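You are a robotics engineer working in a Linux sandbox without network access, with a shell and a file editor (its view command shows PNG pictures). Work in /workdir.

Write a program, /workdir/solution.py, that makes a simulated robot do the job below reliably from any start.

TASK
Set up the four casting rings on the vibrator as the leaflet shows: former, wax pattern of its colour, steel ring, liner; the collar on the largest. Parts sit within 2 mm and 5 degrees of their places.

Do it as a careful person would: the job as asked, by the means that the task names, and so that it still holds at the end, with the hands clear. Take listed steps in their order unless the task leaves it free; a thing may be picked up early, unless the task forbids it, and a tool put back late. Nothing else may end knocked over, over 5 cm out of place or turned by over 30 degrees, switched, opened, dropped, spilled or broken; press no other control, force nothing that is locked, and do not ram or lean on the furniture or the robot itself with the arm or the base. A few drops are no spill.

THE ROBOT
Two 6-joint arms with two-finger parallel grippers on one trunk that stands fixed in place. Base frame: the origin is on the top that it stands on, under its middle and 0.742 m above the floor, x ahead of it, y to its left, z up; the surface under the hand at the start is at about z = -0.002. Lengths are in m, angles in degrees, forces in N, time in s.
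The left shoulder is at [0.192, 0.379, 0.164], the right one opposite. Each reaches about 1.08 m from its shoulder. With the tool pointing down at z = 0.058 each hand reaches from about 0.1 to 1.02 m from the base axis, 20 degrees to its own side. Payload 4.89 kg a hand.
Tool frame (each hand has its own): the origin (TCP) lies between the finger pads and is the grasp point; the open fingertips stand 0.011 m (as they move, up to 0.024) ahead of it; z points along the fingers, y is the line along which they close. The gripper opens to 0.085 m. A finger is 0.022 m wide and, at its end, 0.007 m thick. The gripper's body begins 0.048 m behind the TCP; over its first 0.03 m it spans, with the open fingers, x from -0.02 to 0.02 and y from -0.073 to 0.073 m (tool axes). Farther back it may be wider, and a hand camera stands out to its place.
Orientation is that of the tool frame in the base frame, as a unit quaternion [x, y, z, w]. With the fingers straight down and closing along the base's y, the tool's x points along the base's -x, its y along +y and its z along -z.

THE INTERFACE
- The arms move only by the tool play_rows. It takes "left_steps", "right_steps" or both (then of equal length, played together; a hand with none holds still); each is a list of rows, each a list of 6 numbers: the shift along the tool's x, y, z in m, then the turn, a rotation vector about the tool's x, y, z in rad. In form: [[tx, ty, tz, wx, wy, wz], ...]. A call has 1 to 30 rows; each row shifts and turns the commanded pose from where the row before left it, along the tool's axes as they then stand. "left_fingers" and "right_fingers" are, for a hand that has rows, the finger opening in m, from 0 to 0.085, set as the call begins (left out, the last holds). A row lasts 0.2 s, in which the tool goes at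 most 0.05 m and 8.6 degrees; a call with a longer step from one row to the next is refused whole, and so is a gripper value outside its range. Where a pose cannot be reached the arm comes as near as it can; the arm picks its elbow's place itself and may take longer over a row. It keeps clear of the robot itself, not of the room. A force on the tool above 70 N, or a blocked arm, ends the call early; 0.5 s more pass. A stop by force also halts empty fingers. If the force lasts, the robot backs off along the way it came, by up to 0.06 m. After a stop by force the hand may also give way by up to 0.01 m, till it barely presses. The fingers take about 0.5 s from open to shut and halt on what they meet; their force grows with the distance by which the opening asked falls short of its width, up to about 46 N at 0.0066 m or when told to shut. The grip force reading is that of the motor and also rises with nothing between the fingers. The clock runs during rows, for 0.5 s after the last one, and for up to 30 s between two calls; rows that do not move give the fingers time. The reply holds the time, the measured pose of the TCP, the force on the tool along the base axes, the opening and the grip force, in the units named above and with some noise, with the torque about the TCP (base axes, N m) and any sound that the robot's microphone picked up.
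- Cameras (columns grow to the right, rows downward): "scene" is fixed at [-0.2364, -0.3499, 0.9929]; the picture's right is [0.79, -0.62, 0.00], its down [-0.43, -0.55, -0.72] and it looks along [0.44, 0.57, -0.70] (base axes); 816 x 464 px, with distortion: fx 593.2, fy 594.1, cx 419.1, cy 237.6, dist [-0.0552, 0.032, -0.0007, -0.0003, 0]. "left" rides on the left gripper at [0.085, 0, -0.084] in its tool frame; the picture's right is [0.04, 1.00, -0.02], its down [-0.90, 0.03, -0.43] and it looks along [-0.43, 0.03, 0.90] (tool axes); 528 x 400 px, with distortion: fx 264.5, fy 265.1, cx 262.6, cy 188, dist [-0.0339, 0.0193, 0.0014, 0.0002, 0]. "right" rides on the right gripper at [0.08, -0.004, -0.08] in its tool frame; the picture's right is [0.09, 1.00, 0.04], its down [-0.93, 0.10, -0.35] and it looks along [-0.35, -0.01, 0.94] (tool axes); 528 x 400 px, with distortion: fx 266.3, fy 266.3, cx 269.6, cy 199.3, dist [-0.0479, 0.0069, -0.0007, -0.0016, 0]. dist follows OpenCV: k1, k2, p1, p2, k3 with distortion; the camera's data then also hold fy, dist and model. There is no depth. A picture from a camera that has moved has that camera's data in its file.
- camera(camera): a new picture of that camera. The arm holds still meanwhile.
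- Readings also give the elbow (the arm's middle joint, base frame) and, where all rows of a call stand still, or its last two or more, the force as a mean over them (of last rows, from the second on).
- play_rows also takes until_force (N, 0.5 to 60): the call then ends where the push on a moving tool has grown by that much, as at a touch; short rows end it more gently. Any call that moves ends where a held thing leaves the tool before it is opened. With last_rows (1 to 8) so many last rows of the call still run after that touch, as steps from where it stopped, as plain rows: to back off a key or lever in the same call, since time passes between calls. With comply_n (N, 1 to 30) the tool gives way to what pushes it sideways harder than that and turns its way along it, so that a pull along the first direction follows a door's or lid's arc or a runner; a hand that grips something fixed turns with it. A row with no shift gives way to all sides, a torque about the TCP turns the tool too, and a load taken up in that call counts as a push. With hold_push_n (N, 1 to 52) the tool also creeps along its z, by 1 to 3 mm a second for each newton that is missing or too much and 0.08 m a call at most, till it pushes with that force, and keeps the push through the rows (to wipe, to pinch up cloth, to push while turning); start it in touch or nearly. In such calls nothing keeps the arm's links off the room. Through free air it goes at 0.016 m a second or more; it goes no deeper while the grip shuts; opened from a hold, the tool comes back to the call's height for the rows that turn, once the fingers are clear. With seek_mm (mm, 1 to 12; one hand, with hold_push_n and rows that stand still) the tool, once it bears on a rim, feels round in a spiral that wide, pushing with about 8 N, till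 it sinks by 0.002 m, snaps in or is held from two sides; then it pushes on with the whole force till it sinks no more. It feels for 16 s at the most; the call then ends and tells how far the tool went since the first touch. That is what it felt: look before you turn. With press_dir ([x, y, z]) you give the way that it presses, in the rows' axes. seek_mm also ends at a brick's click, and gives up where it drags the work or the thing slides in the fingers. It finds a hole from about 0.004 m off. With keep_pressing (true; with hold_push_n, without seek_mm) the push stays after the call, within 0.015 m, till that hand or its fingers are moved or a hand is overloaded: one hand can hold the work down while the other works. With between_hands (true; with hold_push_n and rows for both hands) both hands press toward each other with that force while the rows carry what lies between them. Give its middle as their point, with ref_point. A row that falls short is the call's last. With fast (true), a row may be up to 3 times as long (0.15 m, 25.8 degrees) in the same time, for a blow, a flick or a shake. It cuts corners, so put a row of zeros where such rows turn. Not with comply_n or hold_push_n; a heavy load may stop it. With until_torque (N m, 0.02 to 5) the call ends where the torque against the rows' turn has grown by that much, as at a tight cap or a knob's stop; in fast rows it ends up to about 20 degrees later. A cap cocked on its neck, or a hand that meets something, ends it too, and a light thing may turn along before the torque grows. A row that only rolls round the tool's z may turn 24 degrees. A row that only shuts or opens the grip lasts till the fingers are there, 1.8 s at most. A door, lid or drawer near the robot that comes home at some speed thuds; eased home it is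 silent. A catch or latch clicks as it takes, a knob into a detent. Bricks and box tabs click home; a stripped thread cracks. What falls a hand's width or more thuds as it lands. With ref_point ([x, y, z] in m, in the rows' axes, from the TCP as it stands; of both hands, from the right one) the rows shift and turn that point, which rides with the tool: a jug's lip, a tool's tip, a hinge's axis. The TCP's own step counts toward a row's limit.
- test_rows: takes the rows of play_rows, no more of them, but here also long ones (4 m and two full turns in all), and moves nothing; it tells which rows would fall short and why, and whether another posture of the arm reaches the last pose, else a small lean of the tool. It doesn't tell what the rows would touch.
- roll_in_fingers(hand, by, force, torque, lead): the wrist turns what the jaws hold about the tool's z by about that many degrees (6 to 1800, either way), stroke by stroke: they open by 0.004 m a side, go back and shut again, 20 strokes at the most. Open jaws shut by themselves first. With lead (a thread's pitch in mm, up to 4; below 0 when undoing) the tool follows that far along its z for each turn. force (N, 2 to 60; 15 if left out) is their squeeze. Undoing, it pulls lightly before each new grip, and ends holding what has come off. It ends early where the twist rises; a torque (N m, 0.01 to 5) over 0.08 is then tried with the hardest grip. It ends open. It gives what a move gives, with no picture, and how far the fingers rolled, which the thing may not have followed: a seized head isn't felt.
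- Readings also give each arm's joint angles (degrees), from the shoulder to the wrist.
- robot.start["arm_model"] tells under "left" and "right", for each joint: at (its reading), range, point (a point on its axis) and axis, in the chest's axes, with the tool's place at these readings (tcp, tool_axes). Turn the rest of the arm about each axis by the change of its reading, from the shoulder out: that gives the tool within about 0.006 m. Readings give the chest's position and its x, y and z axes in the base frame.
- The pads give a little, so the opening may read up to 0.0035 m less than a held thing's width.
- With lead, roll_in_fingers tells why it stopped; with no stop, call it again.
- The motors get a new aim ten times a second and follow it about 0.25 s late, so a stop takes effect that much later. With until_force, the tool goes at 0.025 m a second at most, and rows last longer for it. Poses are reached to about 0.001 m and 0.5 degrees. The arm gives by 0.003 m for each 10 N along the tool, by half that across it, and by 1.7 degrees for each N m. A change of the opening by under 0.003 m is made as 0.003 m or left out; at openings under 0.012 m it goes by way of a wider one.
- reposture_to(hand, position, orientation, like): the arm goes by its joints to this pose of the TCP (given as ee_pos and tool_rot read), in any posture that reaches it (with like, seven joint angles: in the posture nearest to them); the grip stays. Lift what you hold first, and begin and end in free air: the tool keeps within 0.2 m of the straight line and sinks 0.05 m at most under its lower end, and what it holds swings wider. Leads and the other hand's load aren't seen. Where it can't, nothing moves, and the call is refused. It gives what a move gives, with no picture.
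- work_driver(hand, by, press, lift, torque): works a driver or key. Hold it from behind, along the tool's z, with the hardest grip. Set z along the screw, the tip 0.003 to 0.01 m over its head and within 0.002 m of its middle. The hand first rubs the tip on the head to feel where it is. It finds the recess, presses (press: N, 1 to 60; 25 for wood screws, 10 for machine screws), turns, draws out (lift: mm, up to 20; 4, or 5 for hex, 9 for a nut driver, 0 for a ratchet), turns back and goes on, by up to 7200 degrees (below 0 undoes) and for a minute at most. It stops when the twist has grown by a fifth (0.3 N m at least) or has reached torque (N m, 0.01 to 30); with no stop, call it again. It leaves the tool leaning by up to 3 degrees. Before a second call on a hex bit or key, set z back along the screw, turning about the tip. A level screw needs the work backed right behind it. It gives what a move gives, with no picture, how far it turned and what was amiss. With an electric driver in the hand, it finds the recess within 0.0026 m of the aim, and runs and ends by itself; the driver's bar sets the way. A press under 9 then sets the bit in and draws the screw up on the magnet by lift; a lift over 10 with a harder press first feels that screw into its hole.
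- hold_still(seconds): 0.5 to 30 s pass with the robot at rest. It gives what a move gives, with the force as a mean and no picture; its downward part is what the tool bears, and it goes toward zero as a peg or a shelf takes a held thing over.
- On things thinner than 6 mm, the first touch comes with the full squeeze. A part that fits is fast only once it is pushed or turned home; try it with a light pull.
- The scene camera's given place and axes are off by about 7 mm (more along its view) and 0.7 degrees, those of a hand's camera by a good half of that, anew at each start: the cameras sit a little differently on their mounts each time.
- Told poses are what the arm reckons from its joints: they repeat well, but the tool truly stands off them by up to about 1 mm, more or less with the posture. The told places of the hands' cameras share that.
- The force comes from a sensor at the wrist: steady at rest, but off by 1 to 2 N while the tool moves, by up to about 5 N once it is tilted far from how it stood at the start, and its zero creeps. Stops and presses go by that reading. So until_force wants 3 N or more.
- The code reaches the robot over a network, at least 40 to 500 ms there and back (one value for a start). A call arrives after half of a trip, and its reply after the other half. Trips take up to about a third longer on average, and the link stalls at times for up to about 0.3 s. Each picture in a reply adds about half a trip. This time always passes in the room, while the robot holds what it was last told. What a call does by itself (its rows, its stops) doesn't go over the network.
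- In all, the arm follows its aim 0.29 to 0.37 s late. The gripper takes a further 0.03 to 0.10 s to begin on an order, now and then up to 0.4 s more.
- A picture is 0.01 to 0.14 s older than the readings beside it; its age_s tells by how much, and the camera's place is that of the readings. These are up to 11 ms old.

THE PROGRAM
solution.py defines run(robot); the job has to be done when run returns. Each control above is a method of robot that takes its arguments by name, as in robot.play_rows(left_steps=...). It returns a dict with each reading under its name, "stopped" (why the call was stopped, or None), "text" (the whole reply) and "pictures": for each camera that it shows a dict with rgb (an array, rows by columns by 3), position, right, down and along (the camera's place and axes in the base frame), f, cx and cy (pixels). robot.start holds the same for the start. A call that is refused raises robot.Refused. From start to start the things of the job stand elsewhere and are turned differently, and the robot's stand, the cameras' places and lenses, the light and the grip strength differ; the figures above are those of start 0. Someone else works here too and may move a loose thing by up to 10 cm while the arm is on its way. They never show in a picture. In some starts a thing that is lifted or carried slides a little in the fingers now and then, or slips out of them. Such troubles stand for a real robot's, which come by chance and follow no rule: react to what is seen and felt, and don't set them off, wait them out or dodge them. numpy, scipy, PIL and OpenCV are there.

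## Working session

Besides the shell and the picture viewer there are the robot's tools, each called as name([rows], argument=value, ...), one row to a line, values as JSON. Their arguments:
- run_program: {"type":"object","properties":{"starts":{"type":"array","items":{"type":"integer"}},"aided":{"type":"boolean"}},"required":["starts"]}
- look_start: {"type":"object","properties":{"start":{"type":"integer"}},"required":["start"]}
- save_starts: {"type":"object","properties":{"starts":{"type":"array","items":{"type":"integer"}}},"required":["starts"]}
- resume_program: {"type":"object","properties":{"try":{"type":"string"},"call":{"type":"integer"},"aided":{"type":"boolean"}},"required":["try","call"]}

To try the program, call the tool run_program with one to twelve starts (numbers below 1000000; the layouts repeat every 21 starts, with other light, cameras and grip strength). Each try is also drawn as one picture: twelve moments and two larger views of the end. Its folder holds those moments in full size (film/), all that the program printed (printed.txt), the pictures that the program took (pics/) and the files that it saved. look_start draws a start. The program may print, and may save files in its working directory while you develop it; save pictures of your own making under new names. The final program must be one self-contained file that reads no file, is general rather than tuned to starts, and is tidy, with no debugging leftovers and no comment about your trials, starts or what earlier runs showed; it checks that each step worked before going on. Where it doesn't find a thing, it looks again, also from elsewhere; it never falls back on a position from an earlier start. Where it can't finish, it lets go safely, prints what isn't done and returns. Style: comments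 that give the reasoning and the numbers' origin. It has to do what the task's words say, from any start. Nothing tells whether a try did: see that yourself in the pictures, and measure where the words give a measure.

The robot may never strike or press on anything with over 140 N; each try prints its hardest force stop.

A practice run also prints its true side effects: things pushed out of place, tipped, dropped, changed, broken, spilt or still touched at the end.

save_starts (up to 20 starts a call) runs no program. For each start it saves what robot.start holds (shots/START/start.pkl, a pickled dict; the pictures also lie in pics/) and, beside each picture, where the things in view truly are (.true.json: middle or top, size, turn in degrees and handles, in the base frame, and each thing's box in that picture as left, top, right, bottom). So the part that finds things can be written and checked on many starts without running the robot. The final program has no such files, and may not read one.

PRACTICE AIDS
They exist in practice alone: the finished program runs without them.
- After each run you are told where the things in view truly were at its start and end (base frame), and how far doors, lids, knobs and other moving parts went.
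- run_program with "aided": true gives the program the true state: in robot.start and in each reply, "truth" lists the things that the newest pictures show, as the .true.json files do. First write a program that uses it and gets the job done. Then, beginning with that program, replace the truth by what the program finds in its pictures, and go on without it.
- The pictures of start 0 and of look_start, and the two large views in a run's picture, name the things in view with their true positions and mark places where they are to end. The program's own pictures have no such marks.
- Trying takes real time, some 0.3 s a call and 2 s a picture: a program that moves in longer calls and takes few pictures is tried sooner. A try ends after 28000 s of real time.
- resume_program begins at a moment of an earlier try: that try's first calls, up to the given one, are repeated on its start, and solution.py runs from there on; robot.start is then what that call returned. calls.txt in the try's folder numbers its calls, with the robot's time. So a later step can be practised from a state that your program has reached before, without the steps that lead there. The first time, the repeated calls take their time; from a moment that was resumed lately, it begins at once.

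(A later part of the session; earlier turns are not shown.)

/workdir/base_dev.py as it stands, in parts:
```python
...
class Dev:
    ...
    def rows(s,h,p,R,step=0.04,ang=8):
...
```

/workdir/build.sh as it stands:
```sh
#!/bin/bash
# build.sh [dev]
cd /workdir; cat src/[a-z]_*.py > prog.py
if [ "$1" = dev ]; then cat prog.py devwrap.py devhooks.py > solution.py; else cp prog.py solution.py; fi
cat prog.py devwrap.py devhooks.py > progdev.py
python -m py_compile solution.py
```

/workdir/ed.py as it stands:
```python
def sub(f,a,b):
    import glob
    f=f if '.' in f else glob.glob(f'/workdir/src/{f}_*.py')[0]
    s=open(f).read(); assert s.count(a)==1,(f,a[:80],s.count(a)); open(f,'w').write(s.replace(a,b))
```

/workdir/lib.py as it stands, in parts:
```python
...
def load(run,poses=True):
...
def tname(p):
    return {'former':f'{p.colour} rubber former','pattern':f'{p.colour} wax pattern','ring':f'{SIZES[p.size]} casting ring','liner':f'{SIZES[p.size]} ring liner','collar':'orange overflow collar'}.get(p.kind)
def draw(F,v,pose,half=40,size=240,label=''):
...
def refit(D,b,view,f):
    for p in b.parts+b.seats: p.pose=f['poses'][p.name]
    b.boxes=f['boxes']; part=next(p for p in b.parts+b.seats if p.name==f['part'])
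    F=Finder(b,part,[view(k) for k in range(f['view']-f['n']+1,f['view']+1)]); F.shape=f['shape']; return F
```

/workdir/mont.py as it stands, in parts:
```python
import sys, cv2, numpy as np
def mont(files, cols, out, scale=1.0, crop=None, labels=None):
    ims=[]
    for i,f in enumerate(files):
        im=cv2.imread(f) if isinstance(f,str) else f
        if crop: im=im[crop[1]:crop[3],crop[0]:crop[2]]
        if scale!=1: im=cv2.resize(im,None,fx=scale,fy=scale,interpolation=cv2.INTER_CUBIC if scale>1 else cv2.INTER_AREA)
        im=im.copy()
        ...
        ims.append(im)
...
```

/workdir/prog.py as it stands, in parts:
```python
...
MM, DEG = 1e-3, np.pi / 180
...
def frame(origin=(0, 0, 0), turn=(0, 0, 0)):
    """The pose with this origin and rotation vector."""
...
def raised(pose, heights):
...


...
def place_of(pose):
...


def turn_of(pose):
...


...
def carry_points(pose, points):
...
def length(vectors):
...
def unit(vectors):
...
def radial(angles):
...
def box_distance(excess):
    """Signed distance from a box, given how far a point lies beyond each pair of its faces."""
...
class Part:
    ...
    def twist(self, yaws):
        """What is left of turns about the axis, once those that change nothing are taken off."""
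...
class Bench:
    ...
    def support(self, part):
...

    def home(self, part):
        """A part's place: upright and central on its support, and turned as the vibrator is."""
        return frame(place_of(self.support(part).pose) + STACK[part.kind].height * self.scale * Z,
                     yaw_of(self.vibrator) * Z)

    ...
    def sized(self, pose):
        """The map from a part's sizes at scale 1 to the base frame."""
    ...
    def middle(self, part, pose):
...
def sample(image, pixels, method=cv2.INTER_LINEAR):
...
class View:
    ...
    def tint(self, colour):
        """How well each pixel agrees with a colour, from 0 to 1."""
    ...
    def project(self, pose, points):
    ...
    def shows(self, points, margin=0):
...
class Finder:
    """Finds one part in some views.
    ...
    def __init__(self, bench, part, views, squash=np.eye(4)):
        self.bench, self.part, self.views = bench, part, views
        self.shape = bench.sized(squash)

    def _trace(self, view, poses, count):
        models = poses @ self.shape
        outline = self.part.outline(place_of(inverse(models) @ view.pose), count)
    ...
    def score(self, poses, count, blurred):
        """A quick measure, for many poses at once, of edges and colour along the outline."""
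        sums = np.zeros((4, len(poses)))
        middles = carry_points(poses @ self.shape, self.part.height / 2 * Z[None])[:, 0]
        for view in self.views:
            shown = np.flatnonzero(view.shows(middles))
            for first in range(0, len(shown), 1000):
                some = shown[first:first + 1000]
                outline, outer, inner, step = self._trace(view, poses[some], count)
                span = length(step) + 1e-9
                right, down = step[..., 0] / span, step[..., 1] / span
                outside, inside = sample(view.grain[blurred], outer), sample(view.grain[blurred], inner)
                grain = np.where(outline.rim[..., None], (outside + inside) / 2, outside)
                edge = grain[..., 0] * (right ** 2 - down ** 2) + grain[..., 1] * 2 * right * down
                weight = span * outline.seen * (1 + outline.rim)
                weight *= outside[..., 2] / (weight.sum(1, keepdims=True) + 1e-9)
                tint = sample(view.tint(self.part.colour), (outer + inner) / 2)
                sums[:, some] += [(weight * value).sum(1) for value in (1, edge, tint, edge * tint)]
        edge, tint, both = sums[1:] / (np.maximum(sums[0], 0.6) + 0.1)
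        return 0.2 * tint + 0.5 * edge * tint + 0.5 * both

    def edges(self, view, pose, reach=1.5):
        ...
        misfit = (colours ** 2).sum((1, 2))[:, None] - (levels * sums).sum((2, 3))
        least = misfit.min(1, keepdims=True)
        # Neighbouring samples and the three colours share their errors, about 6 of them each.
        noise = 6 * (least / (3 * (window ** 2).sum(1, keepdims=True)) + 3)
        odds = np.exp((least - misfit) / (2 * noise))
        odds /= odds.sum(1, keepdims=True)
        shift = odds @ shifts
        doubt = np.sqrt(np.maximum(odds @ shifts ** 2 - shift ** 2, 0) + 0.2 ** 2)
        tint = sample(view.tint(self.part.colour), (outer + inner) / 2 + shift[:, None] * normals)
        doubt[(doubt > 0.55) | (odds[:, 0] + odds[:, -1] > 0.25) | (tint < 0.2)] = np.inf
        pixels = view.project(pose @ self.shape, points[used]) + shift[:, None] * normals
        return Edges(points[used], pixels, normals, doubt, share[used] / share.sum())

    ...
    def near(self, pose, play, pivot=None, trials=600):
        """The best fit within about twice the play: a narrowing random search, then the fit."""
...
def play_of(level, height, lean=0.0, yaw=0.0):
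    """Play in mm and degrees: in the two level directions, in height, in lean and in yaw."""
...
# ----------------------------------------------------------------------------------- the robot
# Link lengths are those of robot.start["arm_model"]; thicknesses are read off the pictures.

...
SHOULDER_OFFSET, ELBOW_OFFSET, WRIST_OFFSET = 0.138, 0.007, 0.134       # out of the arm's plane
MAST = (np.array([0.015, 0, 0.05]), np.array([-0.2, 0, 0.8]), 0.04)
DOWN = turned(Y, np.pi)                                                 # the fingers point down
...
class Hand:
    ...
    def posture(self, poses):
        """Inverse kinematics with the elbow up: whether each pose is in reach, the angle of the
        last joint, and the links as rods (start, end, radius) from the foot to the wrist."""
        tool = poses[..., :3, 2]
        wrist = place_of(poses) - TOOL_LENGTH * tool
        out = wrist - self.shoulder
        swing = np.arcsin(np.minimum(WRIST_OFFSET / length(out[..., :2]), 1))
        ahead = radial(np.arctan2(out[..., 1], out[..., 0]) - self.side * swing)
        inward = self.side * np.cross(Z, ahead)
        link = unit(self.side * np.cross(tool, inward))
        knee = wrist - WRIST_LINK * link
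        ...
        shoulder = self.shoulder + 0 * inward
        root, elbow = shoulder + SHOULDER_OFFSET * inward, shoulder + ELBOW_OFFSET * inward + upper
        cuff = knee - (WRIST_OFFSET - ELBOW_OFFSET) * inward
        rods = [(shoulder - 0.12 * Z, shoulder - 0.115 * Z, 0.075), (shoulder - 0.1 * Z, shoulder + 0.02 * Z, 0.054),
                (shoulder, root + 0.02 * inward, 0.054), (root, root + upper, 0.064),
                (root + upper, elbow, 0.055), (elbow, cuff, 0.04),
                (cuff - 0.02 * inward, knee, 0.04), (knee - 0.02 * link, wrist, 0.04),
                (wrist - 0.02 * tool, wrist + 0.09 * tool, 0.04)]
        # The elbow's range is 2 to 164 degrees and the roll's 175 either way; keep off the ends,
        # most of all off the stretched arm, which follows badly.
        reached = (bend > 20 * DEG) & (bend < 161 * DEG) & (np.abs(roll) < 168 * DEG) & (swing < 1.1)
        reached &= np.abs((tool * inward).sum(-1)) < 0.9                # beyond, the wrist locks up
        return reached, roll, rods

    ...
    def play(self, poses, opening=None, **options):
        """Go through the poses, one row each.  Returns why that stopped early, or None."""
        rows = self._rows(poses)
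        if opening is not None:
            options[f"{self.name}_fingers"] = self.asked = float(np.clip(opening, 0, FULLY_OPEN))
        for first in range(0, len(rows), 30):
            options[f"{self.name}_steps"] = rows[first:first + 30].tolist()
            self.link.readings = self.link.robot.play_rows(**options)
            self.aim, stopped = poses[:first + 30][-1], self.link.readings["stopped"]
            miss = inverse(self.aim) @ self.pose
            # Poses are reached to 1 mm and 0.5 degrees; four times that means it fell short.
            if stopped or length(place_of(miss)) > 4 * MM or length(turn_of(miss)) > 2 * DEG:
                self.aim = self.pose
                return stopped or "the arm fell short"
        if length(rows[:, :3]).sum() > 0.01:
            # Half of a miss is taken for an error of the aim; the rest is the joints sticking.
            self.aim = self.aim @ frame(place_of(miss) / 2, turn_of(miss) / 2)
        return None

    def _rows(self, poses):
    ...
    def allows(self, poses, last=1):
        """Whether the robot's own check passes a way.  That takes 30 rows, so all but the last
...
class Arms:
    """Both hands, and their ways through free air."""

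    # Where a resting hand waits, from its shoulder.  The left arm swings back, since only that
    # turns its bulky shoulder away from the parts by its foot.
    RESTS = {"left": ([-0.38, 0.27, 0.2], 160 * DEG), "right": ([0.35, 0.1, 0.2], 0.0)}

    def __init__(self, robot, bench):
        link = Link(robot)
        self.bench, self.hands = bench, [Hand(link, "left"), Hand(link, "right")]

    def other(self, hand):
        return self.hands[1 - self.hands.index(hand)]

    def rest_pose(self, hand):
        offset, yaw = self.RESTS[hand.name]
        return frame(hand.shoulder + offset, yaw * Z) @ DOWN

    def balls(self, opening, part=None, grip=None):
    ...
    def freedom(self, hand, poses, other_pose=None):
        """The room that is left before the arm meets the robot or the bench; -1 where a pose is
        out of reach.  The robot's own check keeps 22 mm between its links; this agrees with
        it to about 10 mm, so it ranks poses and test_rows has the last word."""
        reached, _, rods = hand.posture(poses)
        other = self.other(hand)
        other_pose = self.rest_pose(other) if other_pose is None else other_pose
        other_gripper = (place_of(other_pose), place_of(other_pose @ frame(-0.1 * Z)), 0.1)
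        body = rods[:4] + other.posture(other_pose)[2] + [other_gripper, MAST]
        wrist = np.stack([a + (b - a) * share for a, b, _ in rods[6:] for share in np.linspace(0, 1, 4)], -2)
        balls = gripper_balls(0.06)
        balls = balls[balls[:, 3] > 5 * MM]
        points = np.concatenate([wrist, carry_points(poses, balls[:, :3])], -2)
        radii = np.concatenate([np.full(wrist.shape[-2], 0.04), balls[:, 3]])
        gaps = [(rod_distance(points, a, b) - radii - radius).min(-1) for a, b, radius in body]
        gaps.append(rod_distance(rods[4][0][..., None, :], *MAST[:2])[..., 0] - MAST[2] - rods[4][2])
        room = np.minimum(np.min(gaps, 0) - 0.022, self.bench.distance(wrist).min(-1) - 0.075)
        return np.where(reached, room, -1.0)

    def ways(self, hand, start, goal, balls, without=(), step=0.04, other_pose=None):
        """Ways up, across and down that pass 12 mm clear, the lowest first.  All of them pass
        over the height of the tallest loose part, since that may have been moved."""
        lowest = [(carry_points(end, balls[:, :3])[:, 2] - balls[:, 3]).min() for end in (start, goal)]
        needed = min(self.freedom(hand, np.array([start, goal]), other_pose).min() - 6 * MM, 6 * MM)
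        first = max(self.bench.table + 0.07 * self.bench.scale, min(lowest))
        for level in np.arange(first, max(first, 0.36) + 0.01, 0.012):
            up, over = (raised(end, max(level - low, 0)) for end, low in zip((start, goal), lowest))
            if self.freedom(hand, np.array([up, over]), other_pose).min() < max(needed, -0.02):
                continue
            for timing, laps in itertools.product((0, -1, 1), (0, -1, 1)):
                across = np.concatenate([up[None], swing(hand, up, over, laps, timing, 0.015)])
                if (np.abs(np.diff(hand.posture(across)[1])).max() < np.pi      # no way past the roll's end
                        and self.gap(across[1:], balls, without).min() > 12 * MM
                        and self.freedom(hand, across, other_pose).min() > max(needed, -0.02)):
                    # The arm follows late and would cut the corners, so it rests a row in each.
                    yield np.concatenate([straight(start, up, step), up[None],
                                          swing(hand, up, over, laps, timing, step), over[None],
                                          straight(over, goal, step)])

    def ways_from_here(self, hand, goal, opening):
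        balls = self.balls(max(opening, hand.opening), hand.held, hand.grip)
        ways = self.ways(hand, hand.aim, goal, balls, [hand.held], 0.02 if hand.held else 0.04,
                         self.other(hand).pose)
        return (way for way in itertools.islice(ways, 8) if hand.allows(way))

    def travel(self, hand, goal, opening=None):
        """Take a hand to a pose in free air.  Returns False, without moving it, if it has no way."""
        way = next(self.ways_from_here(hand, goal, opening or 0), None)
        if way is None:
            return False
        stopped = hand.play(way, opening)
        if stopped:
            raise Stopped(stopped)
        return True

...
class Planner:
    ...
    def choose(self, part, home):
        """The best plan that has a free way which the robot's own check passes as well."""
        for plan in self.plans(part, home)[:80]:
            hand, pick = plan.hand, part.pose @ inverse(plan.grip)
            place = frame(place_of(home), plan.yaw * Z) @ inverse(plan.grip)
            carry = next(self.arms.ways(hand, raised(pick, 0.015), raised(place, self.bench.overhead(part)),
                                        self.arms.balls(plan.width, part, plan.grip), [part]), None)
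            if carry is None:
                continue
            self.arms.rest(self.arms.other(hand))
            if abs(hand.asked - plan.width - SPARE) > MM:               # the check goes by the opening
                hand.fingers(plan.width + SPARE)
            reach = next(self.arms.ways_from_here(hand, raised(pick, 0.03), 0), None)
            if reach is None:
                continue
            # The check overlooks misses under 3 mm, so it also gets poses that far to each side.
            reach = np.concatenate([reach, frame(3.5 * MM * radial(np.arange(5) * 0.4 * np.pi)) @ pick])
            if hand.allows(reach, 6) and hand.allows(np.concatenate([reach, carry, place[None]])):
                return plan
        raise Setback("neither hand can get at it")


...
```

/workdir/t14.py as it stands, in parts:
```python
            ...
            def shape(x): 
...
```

```bash
cd /workdir && export OMP_NUM_THREADS=1 && python t11.py 017_start2 170 187 | cut -c1-170; python - <<'E'
import pickle
D=pickle.load(open('/workdir/runs/017_start2/log.pkl','rb'))
for i in range(176,187):
    n,kw,o=D['calls'][i]
    if n=='play_rows': print(i,o['left_ee_pos'],o['left_joint angles'],[l for l in o['text'].split('\n') if 'sound' in l or 'heard' in l])
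D=pickle.load(open('/workdir/runs/017_start11/log.pkl','rb'))
o=[o for n,k,o in D['calls'] if n=='play_rows'][-1]; print(o['right_ee_pos'],o['right_joint angles'],o['right_grip_width'])
E
grep -A12 -m1 "== mini yellow pattern" runs/017_start12/out.txt | tail -6| cut -c1-170
```

```text
170 1 cmd [ 0. -0. -0.] got [-0.2 -0.1 -0.1] dt 1.0 F [0.5, 0.4, 0.1] w 0.0551 0.1 None 
171 camera
172 4 cmd [  0.16   0.33 -15.12] got [  0.6   0.8 -15.8] dt 1.7 F [0.4, 0.1, 0.6] w 0.0551 0.0 None 
173 3 cmd [-0.  0. -0.] got [0.2 0.  0.9] dt 1.7 F [0.6, 0.0, 2.5] w 0.0405 13.5 0.0408 
174 3 cmd [-0.  0.  0.] got [0. 0. 0.] dt 1.4 F [0.3, -0.1, 2.3] w 0.0405 13.3 None 
175 6 cmd [ 0.02 -0.02 15.  ] got [-0.3 -0.3 14.3] dt 1.9 F [0.2, 0.6, 0.1] w 0.04 13.2 None 
177 21 cmd [-240.59  -61.5    65.15] got [-240.3  -60.7   66.1] dt 5.0 F [0.6, -0.1, -0.2] w 0.04 13.5 None 
178 1 cmd [0. 0. 0.] got [0.1 0.  0.1] dt 1.0 F [0.0, 0.1, -0.1] w 0.04 13.1 None 
179 camera
180 6 cmd [ 0.03  0.01 15.  ] got [ 0.  -0.4 15. ] dt 2.1 F [0.5, 0.5, 0.3] w 0.04 12.9 None 
181 30 cmd [ -0.08  -0.03 -89.15] got [ -0.2   0.1 -36.2] dt 3.5 F [0.2, 0.5, 0.5] w 0.04 13.5 None row 14 (left hand): the force on the to
182 3 cmd [-0.  0.  0.] got [ 0.   0.  -0.1] dt 1.7 F [0.1, 0.0, 0.5] w 0.0543 0.1 0.0548 
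183 8 cmd [-0.  0. 35.] got [ 0.   0.3 35.4] dt 2.4 F [0.2, -0.2, -0.1] w 0.0543 0.0 None 
184 3 cmd [-0. -0.  0.] got [-0.1  0.  -0.2] dt 12.9 F [0.0, 0.4, 0.1] w 0.0683 0.0 0.0679 
185 3 cmd [-0. -0.  0.] got [0. 0. 0.] dt 21.2 F [0.1, 0.3, 0.0] w 0.0192 0.1 0.0193 
186 3 cmd [-0. -0.  0.] got [0. 0. 0.] dt 19.5 F [0.1, 0.2, 0.1] w 0.0392 0.1 0.0395 
177 [0.259, 0.3773, 0.1011] [-28.7, -50.0, 0.0, 153.8, 103.5, 90.2, -168.1] []
178 [0.2591, 0.3773, 0.1012] [-28.7, -50.0, 0.0, 153.8, 103.5, 90.2, -168.1] []
180 [0.2591, 0.3769, 0.1162] [-28.7, -51.0, 0.0, 151.7, 100.5, 90.2, -168.1] []
181 [0.2589, 0.377, 0.08] [-28.7, -48.2, 0.0, 156.7, 108.3, 90.2, -168.1] []
182 [0.2589, 0.377, 0.0799] [-28.7, -48.2, 0.0, 156.7, 108.3, 90.2, -168.1] []
183 [0.2589, 0.3773, 0.1153] [-28.8, -51.0, 0.0, 151.8, 100.6, 90.2, -168.2] []
184 [0.2588, 0.3773, 0.1151] [-28.8, -51.0, 0.0, 151.8, 100.6, 90.2, -168.2] []
185 [0.2588, 0.3773, 0.1151] [-28.8, -51.0, 0.0, 151.8, 100.6, 90.2, -168.2] []
186 [0.2588, 0.3773, 0.1151] [-28.8, -51.0, 0.0, 151.8, 100.6, 90.2, -168.2] []
[0.2852, 0.4478, 0.2128] [65.1, 63.9, 0.0, 12.4, 81.0, 83.4, -52.6] 0.0481
  see  v48 former m 0.85 [ 0.1  0.3 -0. ][0. 0. 0.] T[-0.3 -0.5 -0.1] tilt 0 yaw 10.0
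The mini yellow pattern: there is no free way.
  see  v50 pattern m 0.00 [ 0. -0.  0.][0. 0. 0.] T[ 60.7 236.5 -54.6] tilt 0 yaw -3.0
  refind [('mini yellow pattern', array([355., 557.,   9.]), {'name': 'yellow wax pattern', 'centre': [0.355, 0.557, 0.024], 'size': [0.011, 0.011, 0.03], 'yaw': -93.0, '
== mini yellow pattern left w 10.5 tilt 0 yaw 177->177 call 291 t 461.8
  see  v51 pattern m 0.62 [ 0.4 -0.1  0. ][0. 0. 0.] T[-0.2 -0.3  0.2] tilt 0 yaw -3.0
```

```bash
cd /workdir && export OMP_NUM_THREADS=1 && cat > t19.py <<'E'
from lib import *
ims=[]
for run,name,vs in (('017_start11','mini white liner',(97,98,99,100)),('017_start11','small white liner',(108,109)),('017_start16','mini yellow pattern',(46,47,48)),('017_start12','mini yellow pattern',(46,47,48))):
    D,b,arms,view=load(run)
    f=[f for f in D['fits'] if f['part']==name and f['view'] in vs][0]
    F=refit(D,b,view,f)
    for k in vs:
        v=view(k); G=Finder(b,F.part,[v]); s=G.near(f['pose'],play_of(.5,.5),trials=60)
        ims.append(draw(G,v,s.pose,half=50,size=280,label=f'{run[4:]} v{k} m{s.match:.2f} seen{s.seen:.2f}'))
mont(ims,4,'tmp/m.png')
E
python t19.py
```

```text
(no output)
```

View /workdir/tmp/m.png

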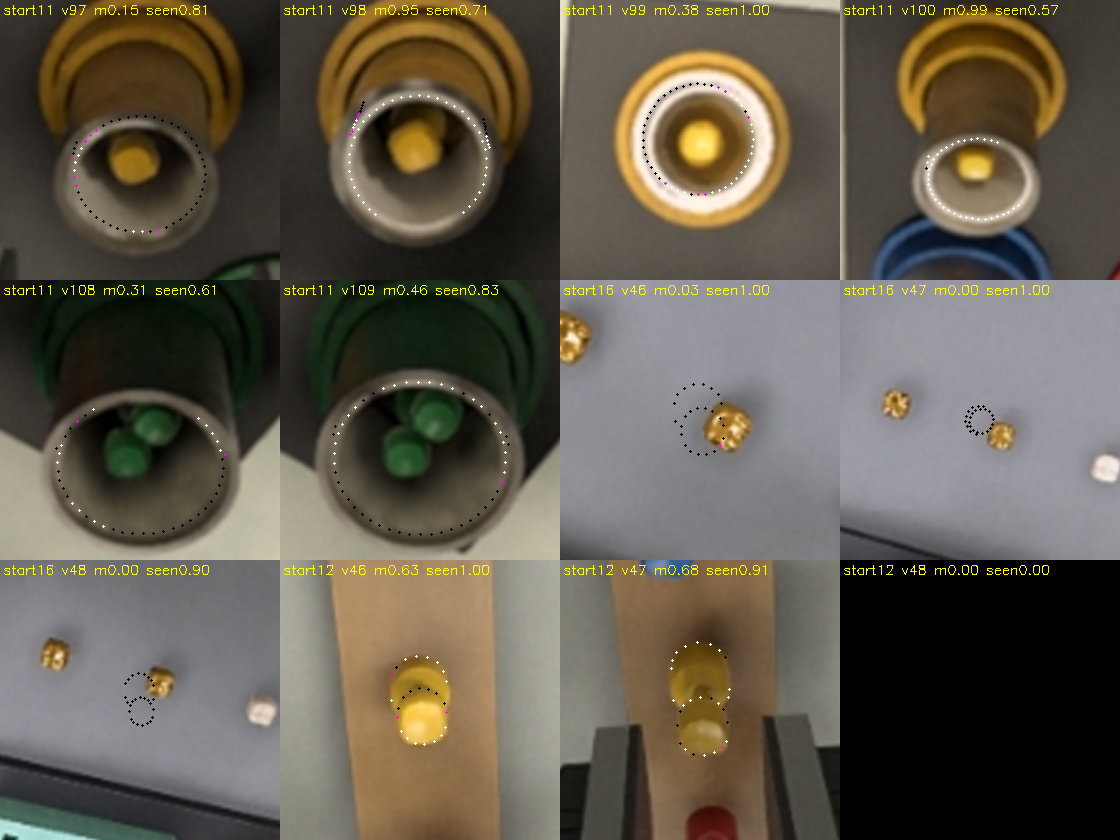

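```bash
cd /workdir && export OMP_NUM_THREADS=1 && cp -r src tmp/src017
python - <<'E'
from ed import sub
sub('d','''# Link lengths are those of robot.start["arm_model"]; thicknesses are read off the pictures.''',
'''# Link lengths are those of robot.start["arm_model"]; thicknesses are read off the pictures and
# set so that they agree with what test_rows allows.''')
sub('d','''MAST = (np''','''DRUM_LENGTH, DRUM_RADIUS = 0.208, 0.062                                 # the shoulder's housing
MAST = (np''')
sub('d','''"""Inverse kinematics with the elbow up: whether each pose is in reach, the angle of the
        last joint, and the links as rods (start, end, radius) from the foot to the wrist."""''',
'''"""Inverse kinematics with the elbow up.  Returns the joints' leeway (0 at the end of a
        range, 1 at a safe distance from it), the angle of the last joint, and the links as rods
        (start, end, radius) from the foot to the wrist."""''')
sub('d','''        # The elbow's range is 2 to 164 degrees and the roll's 175 either way; keep off the ends,
        # most of all off the stretched arm, which follows badly.
        reached = (bend > 20 * DEG) & (bend < 161 * DEG) & (np.abs(roll) < 168 * DEG) & (swing < 1.1)
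        reached &= np.abs((tool * inward).sum(-1)) < 0.9                # beyond, the wrist locks up
        return reached, roll, rods''','''        # The elbow's range is 2 to 164 degrees and the roll's 175 either way.  The arm also
        # follows badly when stretched, over its own foot, or with the tool along the elbow's axis.
        leeway = np.min([(bend / DEG - 2) / 18, (164 - bend / DEG) / 3, (175 - np.abs(roll) / DEG) / 9,
                         (72 - swing / DEG) / 9, (0.96 - np.abs((tool * inward).sum(-1))) / 0.06], 0)
        return leeway, roll, rods''')
sub('d','''            # Poses are reached to 1 mm and 0.5 degrees; four times that means it fell short.
            if stopped or length(place_of(miss)) > 4 * MM or length(turn_of(miss)) > 2 * DEG:
                self.aim = self.pose
                return stopped or "the arm fell short"
        if length(rows[:, :3]).sum() > 0.01:''','''            # Poses are reached to 1 mm and 0.5 degrees, and that angle puts a way off by 1 % of
            # its length.  A miss far beyond both means that the arm fell short.
            if stopped or length(place_of(miss)) > 5 * MM + 0.01 * way or length(turn_of(miss)) > 2.5 * DEG:
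                self.aim = self.pose
                return stopped or "the arm fell short"
        if way > 0.01:''')
sub('d','''        rows = self._rows(poses)
        if opening is not None:''','''        rows = self._rows(poses)
        way = length(rows[:, :3]).sum()
        if opening is not None:''')
sub('e','''    # Where a resting hand waits, from its shoulder.  The left arm swings back, since only that
    # turns its bulky shoulder away from the parts by its foot.
    RESTS = {"left": ([-0.38, 0.27, 0.2], 160 * DEG), "right": ([0.35, 0.1, 0.2], 0.0)}

''','')
sub('e','''        offset, yaw = self.RESTS[hand.name]
        return frame(hand.shoulder + offset, yaw * Z) @ DOWN
''','''        """Where a hand waits.  The left arm swings back, which turns its drum away from the parts
        by its foot; but if the drum would sweep the vibrator on the way, it waits high in front."""
        if hand.name == "right":
            offset, yaw = [0.35, 0.1, 0.2], 0
        elif self.drum_gap(hand, radial(np.arange(-90, 90, 3) * DEG), self.bench.is_due).min() > 6 * MM:
            offset, yaw = [-0.38, 0.27, 0.2], 160
        else:
            offset, yaw = [0.33, 0.13, 0.42], 40
        return frame(hand.shoulder + offset, yaw * DEG * Z) @ DOWN

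    def drum_gap(self, hand, directions, counts):
        """How far the drum, pointing in each direction, is from those parts on the vibrator that count."""
        bench, gap = self.bench, np.ones(directions.shape[:-1])
        for part in filter(counts, bench.parts):
            top = place_of(bench.home(part)) + part.height * bench.scale * Z - hand.shoulder
            radius = part.radius * bench.scale
            if length(top[:2]) - radius < DRUM_LENGTH + DRUM_RADIUS:
                aside = np.maximum(np.abs(directions @ np.cross(Z, top)) - radius, 0)
                excess = [np.abs(directions @ top - DRUM_LENGTH / 2) - DRUM_LENGTH / 2 - radius,
                          np.hypot(aside, top[2]) - DRUM_RADIUS]
                gap = np.minimum(gap, box_distance(np.stack(excess, -1)))
        return gap
''')
sub('e','''        """The room that is left before the arm meets the robot or the bench; -1 where a pose is
        out of reach.  The robot's own check keeps 22 mm between its links; this agrees with
        it to about 10 mm, so it ranks poses and test_rows has the last word."""
        reached, _, rods = hand.posture(poses)
''','''        """The room that is left before the arm meets the robot or the bench.  The robot's own
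        check keeps 22 mm between its links; this agrees with it to about 10 mm, so goals may go
        down to -8 mm, ways out of them to -20 mm, and test_rows has the last word.  The leeway
        of the joints and of the drum is put on the same scale."""
        leeway, _, rods = hand.posture(poses)
        drum = self.drum_gap(hand, unit(rods[2][1] - rods[2][0]), lambda part: part.placed)
        leeway = np.minimum(leeway, drum / (4 * MM))
''')
sub('e','''        return np.where(reached, room, -1.0)''','''        return np.minimum(room, np.interp(leeway, (0, 1, 1.5), (-0.02, -0.008, 0.1), left=-1))''')
sub('e','''        balls = self.balls(max(opening, hand.opening), hand.held, hand.grip)
        ways = self.ways(hand, hand.aim, goal, balls, [hand.held], 0.02 if hand.held else 0.04,
                         self.other(hand).pose)
        return (way for way in itertools.islice(ways, 8) if hand.allows(way))
''','''        """A way that the robot's own check passes: direct, or else out to where there is most
        room, half the arm's reach from its foot, and in again.  None if there is none."""
        def legs(start, end):
            return self.ways(hand, start, end, balls, [hand.held], 0.02 if hand.held else 0.04,
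                             self.other(hand).pose)

        balls = self.balls(max(opening, hand.opening), hand.held, hand.grip)
        for way in itertools.islice(legs(hand.aim, goal), 8):
            if hand.allows(way):
                return way
        stops = [frame(hand.shoulder + 0.42 * unit((place_of(end) - hand.shoulder) * (X + Y)) + 0.12 * Z,
                       turn_of(end)) for end in (hand.aim, goal)]
        detour = []
        for start, end in zip([hand.aim] + stops, stops + [goal]):
            detour.append(next(legs(start, end), None))
            if detour[-1] is None:
                return None
        return np.concatenate(detour) if hand.allows(np.concatenate(detour)) else None
''')
sub('e','def ways_from_here(self, hand, goal, opening):','def way_to(self, hand, goal, opening=0.0):')
sub('e','way = next(self.ways_from_here(hand, goal, opening or 0), None)','way = self.way_to(hand, goal, opening or 0.0)')
sub('e','''        lowest = [(carry_points(end, balls[:, :3])[:, 2] - balls[:, 3]).min() for end in (start, goal)]
        needed = min(self.freedom(hand, np.array([start, goal]), other_pose).min() - 6 * MM, 6 * MM)
''','''        lowest = [(carry_points(end, balls[:, :3])[:, 2] - balls[:, 3]).min() for end in (start, goal)]
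        at_start, at_goal = self.freedom(hand, np.array([start, goal]), other_pose)
        if at_goal < -0.02:
            return
        needed = min(np.clip(min(at_start, at_goal) - 6 * MM, -0.02, 6 * MM), at_start - MM)
''')
sub('e','''.min() < max(needed, -0.02):''','''.min() < needed:''')
sub('e','''.min() > max(needed, -0.02)):''','''.min() > needed):''')
sub('g','next(self.arms.ways_from_here(hand, raised(pick, 0.03), 0), None)','self.arms.way_to(hand, raised(pick, 0.03))')
sub('b','''    def home(self, part):''','''    def is_due(self, part):
        """Whether all that comes before a part in its set is in place."""
        earlier = self.parts[:self.parts.index(part)]
        return self.support(part).pose is not None and all(other.placed for other in earlier
                                                           if other.size == part.size)

    def home(self, part):''')
sub('c','''        self.shape = bench.sized(squash)
''','''        self.shape = bench.sized(squash)
        # Once a liner is told from the rings it only has to be grey, for the hand shades it.
        self.colour = "steel" if part.kind == "liner" and part.pose is not None else part.colour
''')
sub('c','''tint = sample(view.tint(self.part.colour), (outer + inner) / 2)
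''','''tint = sample(view.tint(self.colour), (outer + inner) / 2)
''')
sub('c','''sample(view.tint(self.part.colour), (outer + inner) / 2 + shift''','''sample(view.tint(self.colour), (outer + inner) / 2 + shift''')
E
bash build.sh dev; cat > t20.py <<'E'
from lib import *
R={}
for run in sys.argv[2:]:
    D,b,arms,view=load(run); done=set()
    for f in D['fits']:
        if f['n']!=2 or f['pivot'] is not None: continue
        F=refit(D,b,view,f); t=F.views[-1].truth.get(tname(F.part))
        if f['match']>.2: done.add(F.part.name)
        for p in b.parts: p.placed=p.name in done
        for p in b.parts:
            if not b.is_due(p) or (p.placed and p is not F.part): continue
            home=b.home(p); G=Finder(b,p,F.views)
            if not all(v.shows(b.middle(p,home)[None],30)[0] for v in F.views): continue
            s=G.near(home,play_of(.6,.6,.7,p.twist(2*DEG)/DEG),trials=150)
            if s.seen<.5: continue
            ratio=[]
            if p.kind=='liner':
                for v in F.views:
                    e=place_of(v.pose)-place_of(home); a=np.arctan2(e[1],e[0])+np.linspace(-.7,.7,7)
                    ins=v.project(b.sized(home),-(p.radius-.0005)*radial(a)+(p.height-.005)*Z); out=v.project(b.sized(home),(p.radius+.0021)*radial(a)+(p.height-.005)*Z)
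                    ratio.append(np.median(sample(v.rgb,ins).min(-1)+5)/np.median(sample(v.rgb,out).min(-1)+5))
            R.setdefault((p.kind,p.placed),[]).append((s.match,*ratio))
pickle.dump(R,open(f'tmp/r{sys.argv[1]}.pkl','wb'))
E
(python t20.py 0 017_start{11,12,16} 016_start{8,5} & python t20.py 1 017_start14 016_start{1,2,6,11}; wait); python - <<'E'
import pickle,numpy as np
np.set_printoptions(precision=2,linewidth=200,suppress=True)
A,B=[pickle.load(open(f'/workdir/tmp/r{i}.pkl','rb')) for i in (0,1)]
for k in sorted(set(A)|set(B)):
    x=np.array(A.get(k,[])+B.get(k,[])); print(k,len(x),*np.percentile(x,[0,10,50,90,100],axis=0).T)
E
```

```text
('collar', False) 6 [0.   0.01 0.01 0.03 0.03]
('collar', True) 6 [0.89 0.92 0.96 0.98 0.98]
('former', False) 67 [0.05 0.08 0.17 0.92 0.94]
('former', True) 33 [0.87 0.89 0.92 0.94 0.97]
('liner', False) 71 [0.   0.03 0.15 0.42 0.98] [0.12 0.19 0.42 0.72 1.31] [0.11 0.18 0.5  0.7  1.04]
('liner', True) 27 [0.44 0.6  0.82 0.95 0.98] [0.79 1.99 2.9  3.67 4.08] [0.51 0.84 2.39 3.53 4.47]
('pattern', False) 85 [0.1  0.15 0.25 0.38 0.57]
('pattern', True) 31 [0.54 0.59 0.67 0.79 0.81]
('ring', False) 71 [0.01 0.03 0.06 0.15 0.26]
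('ring', True) 30 [0.75 0.84 0.91 0.93 0.96]
```

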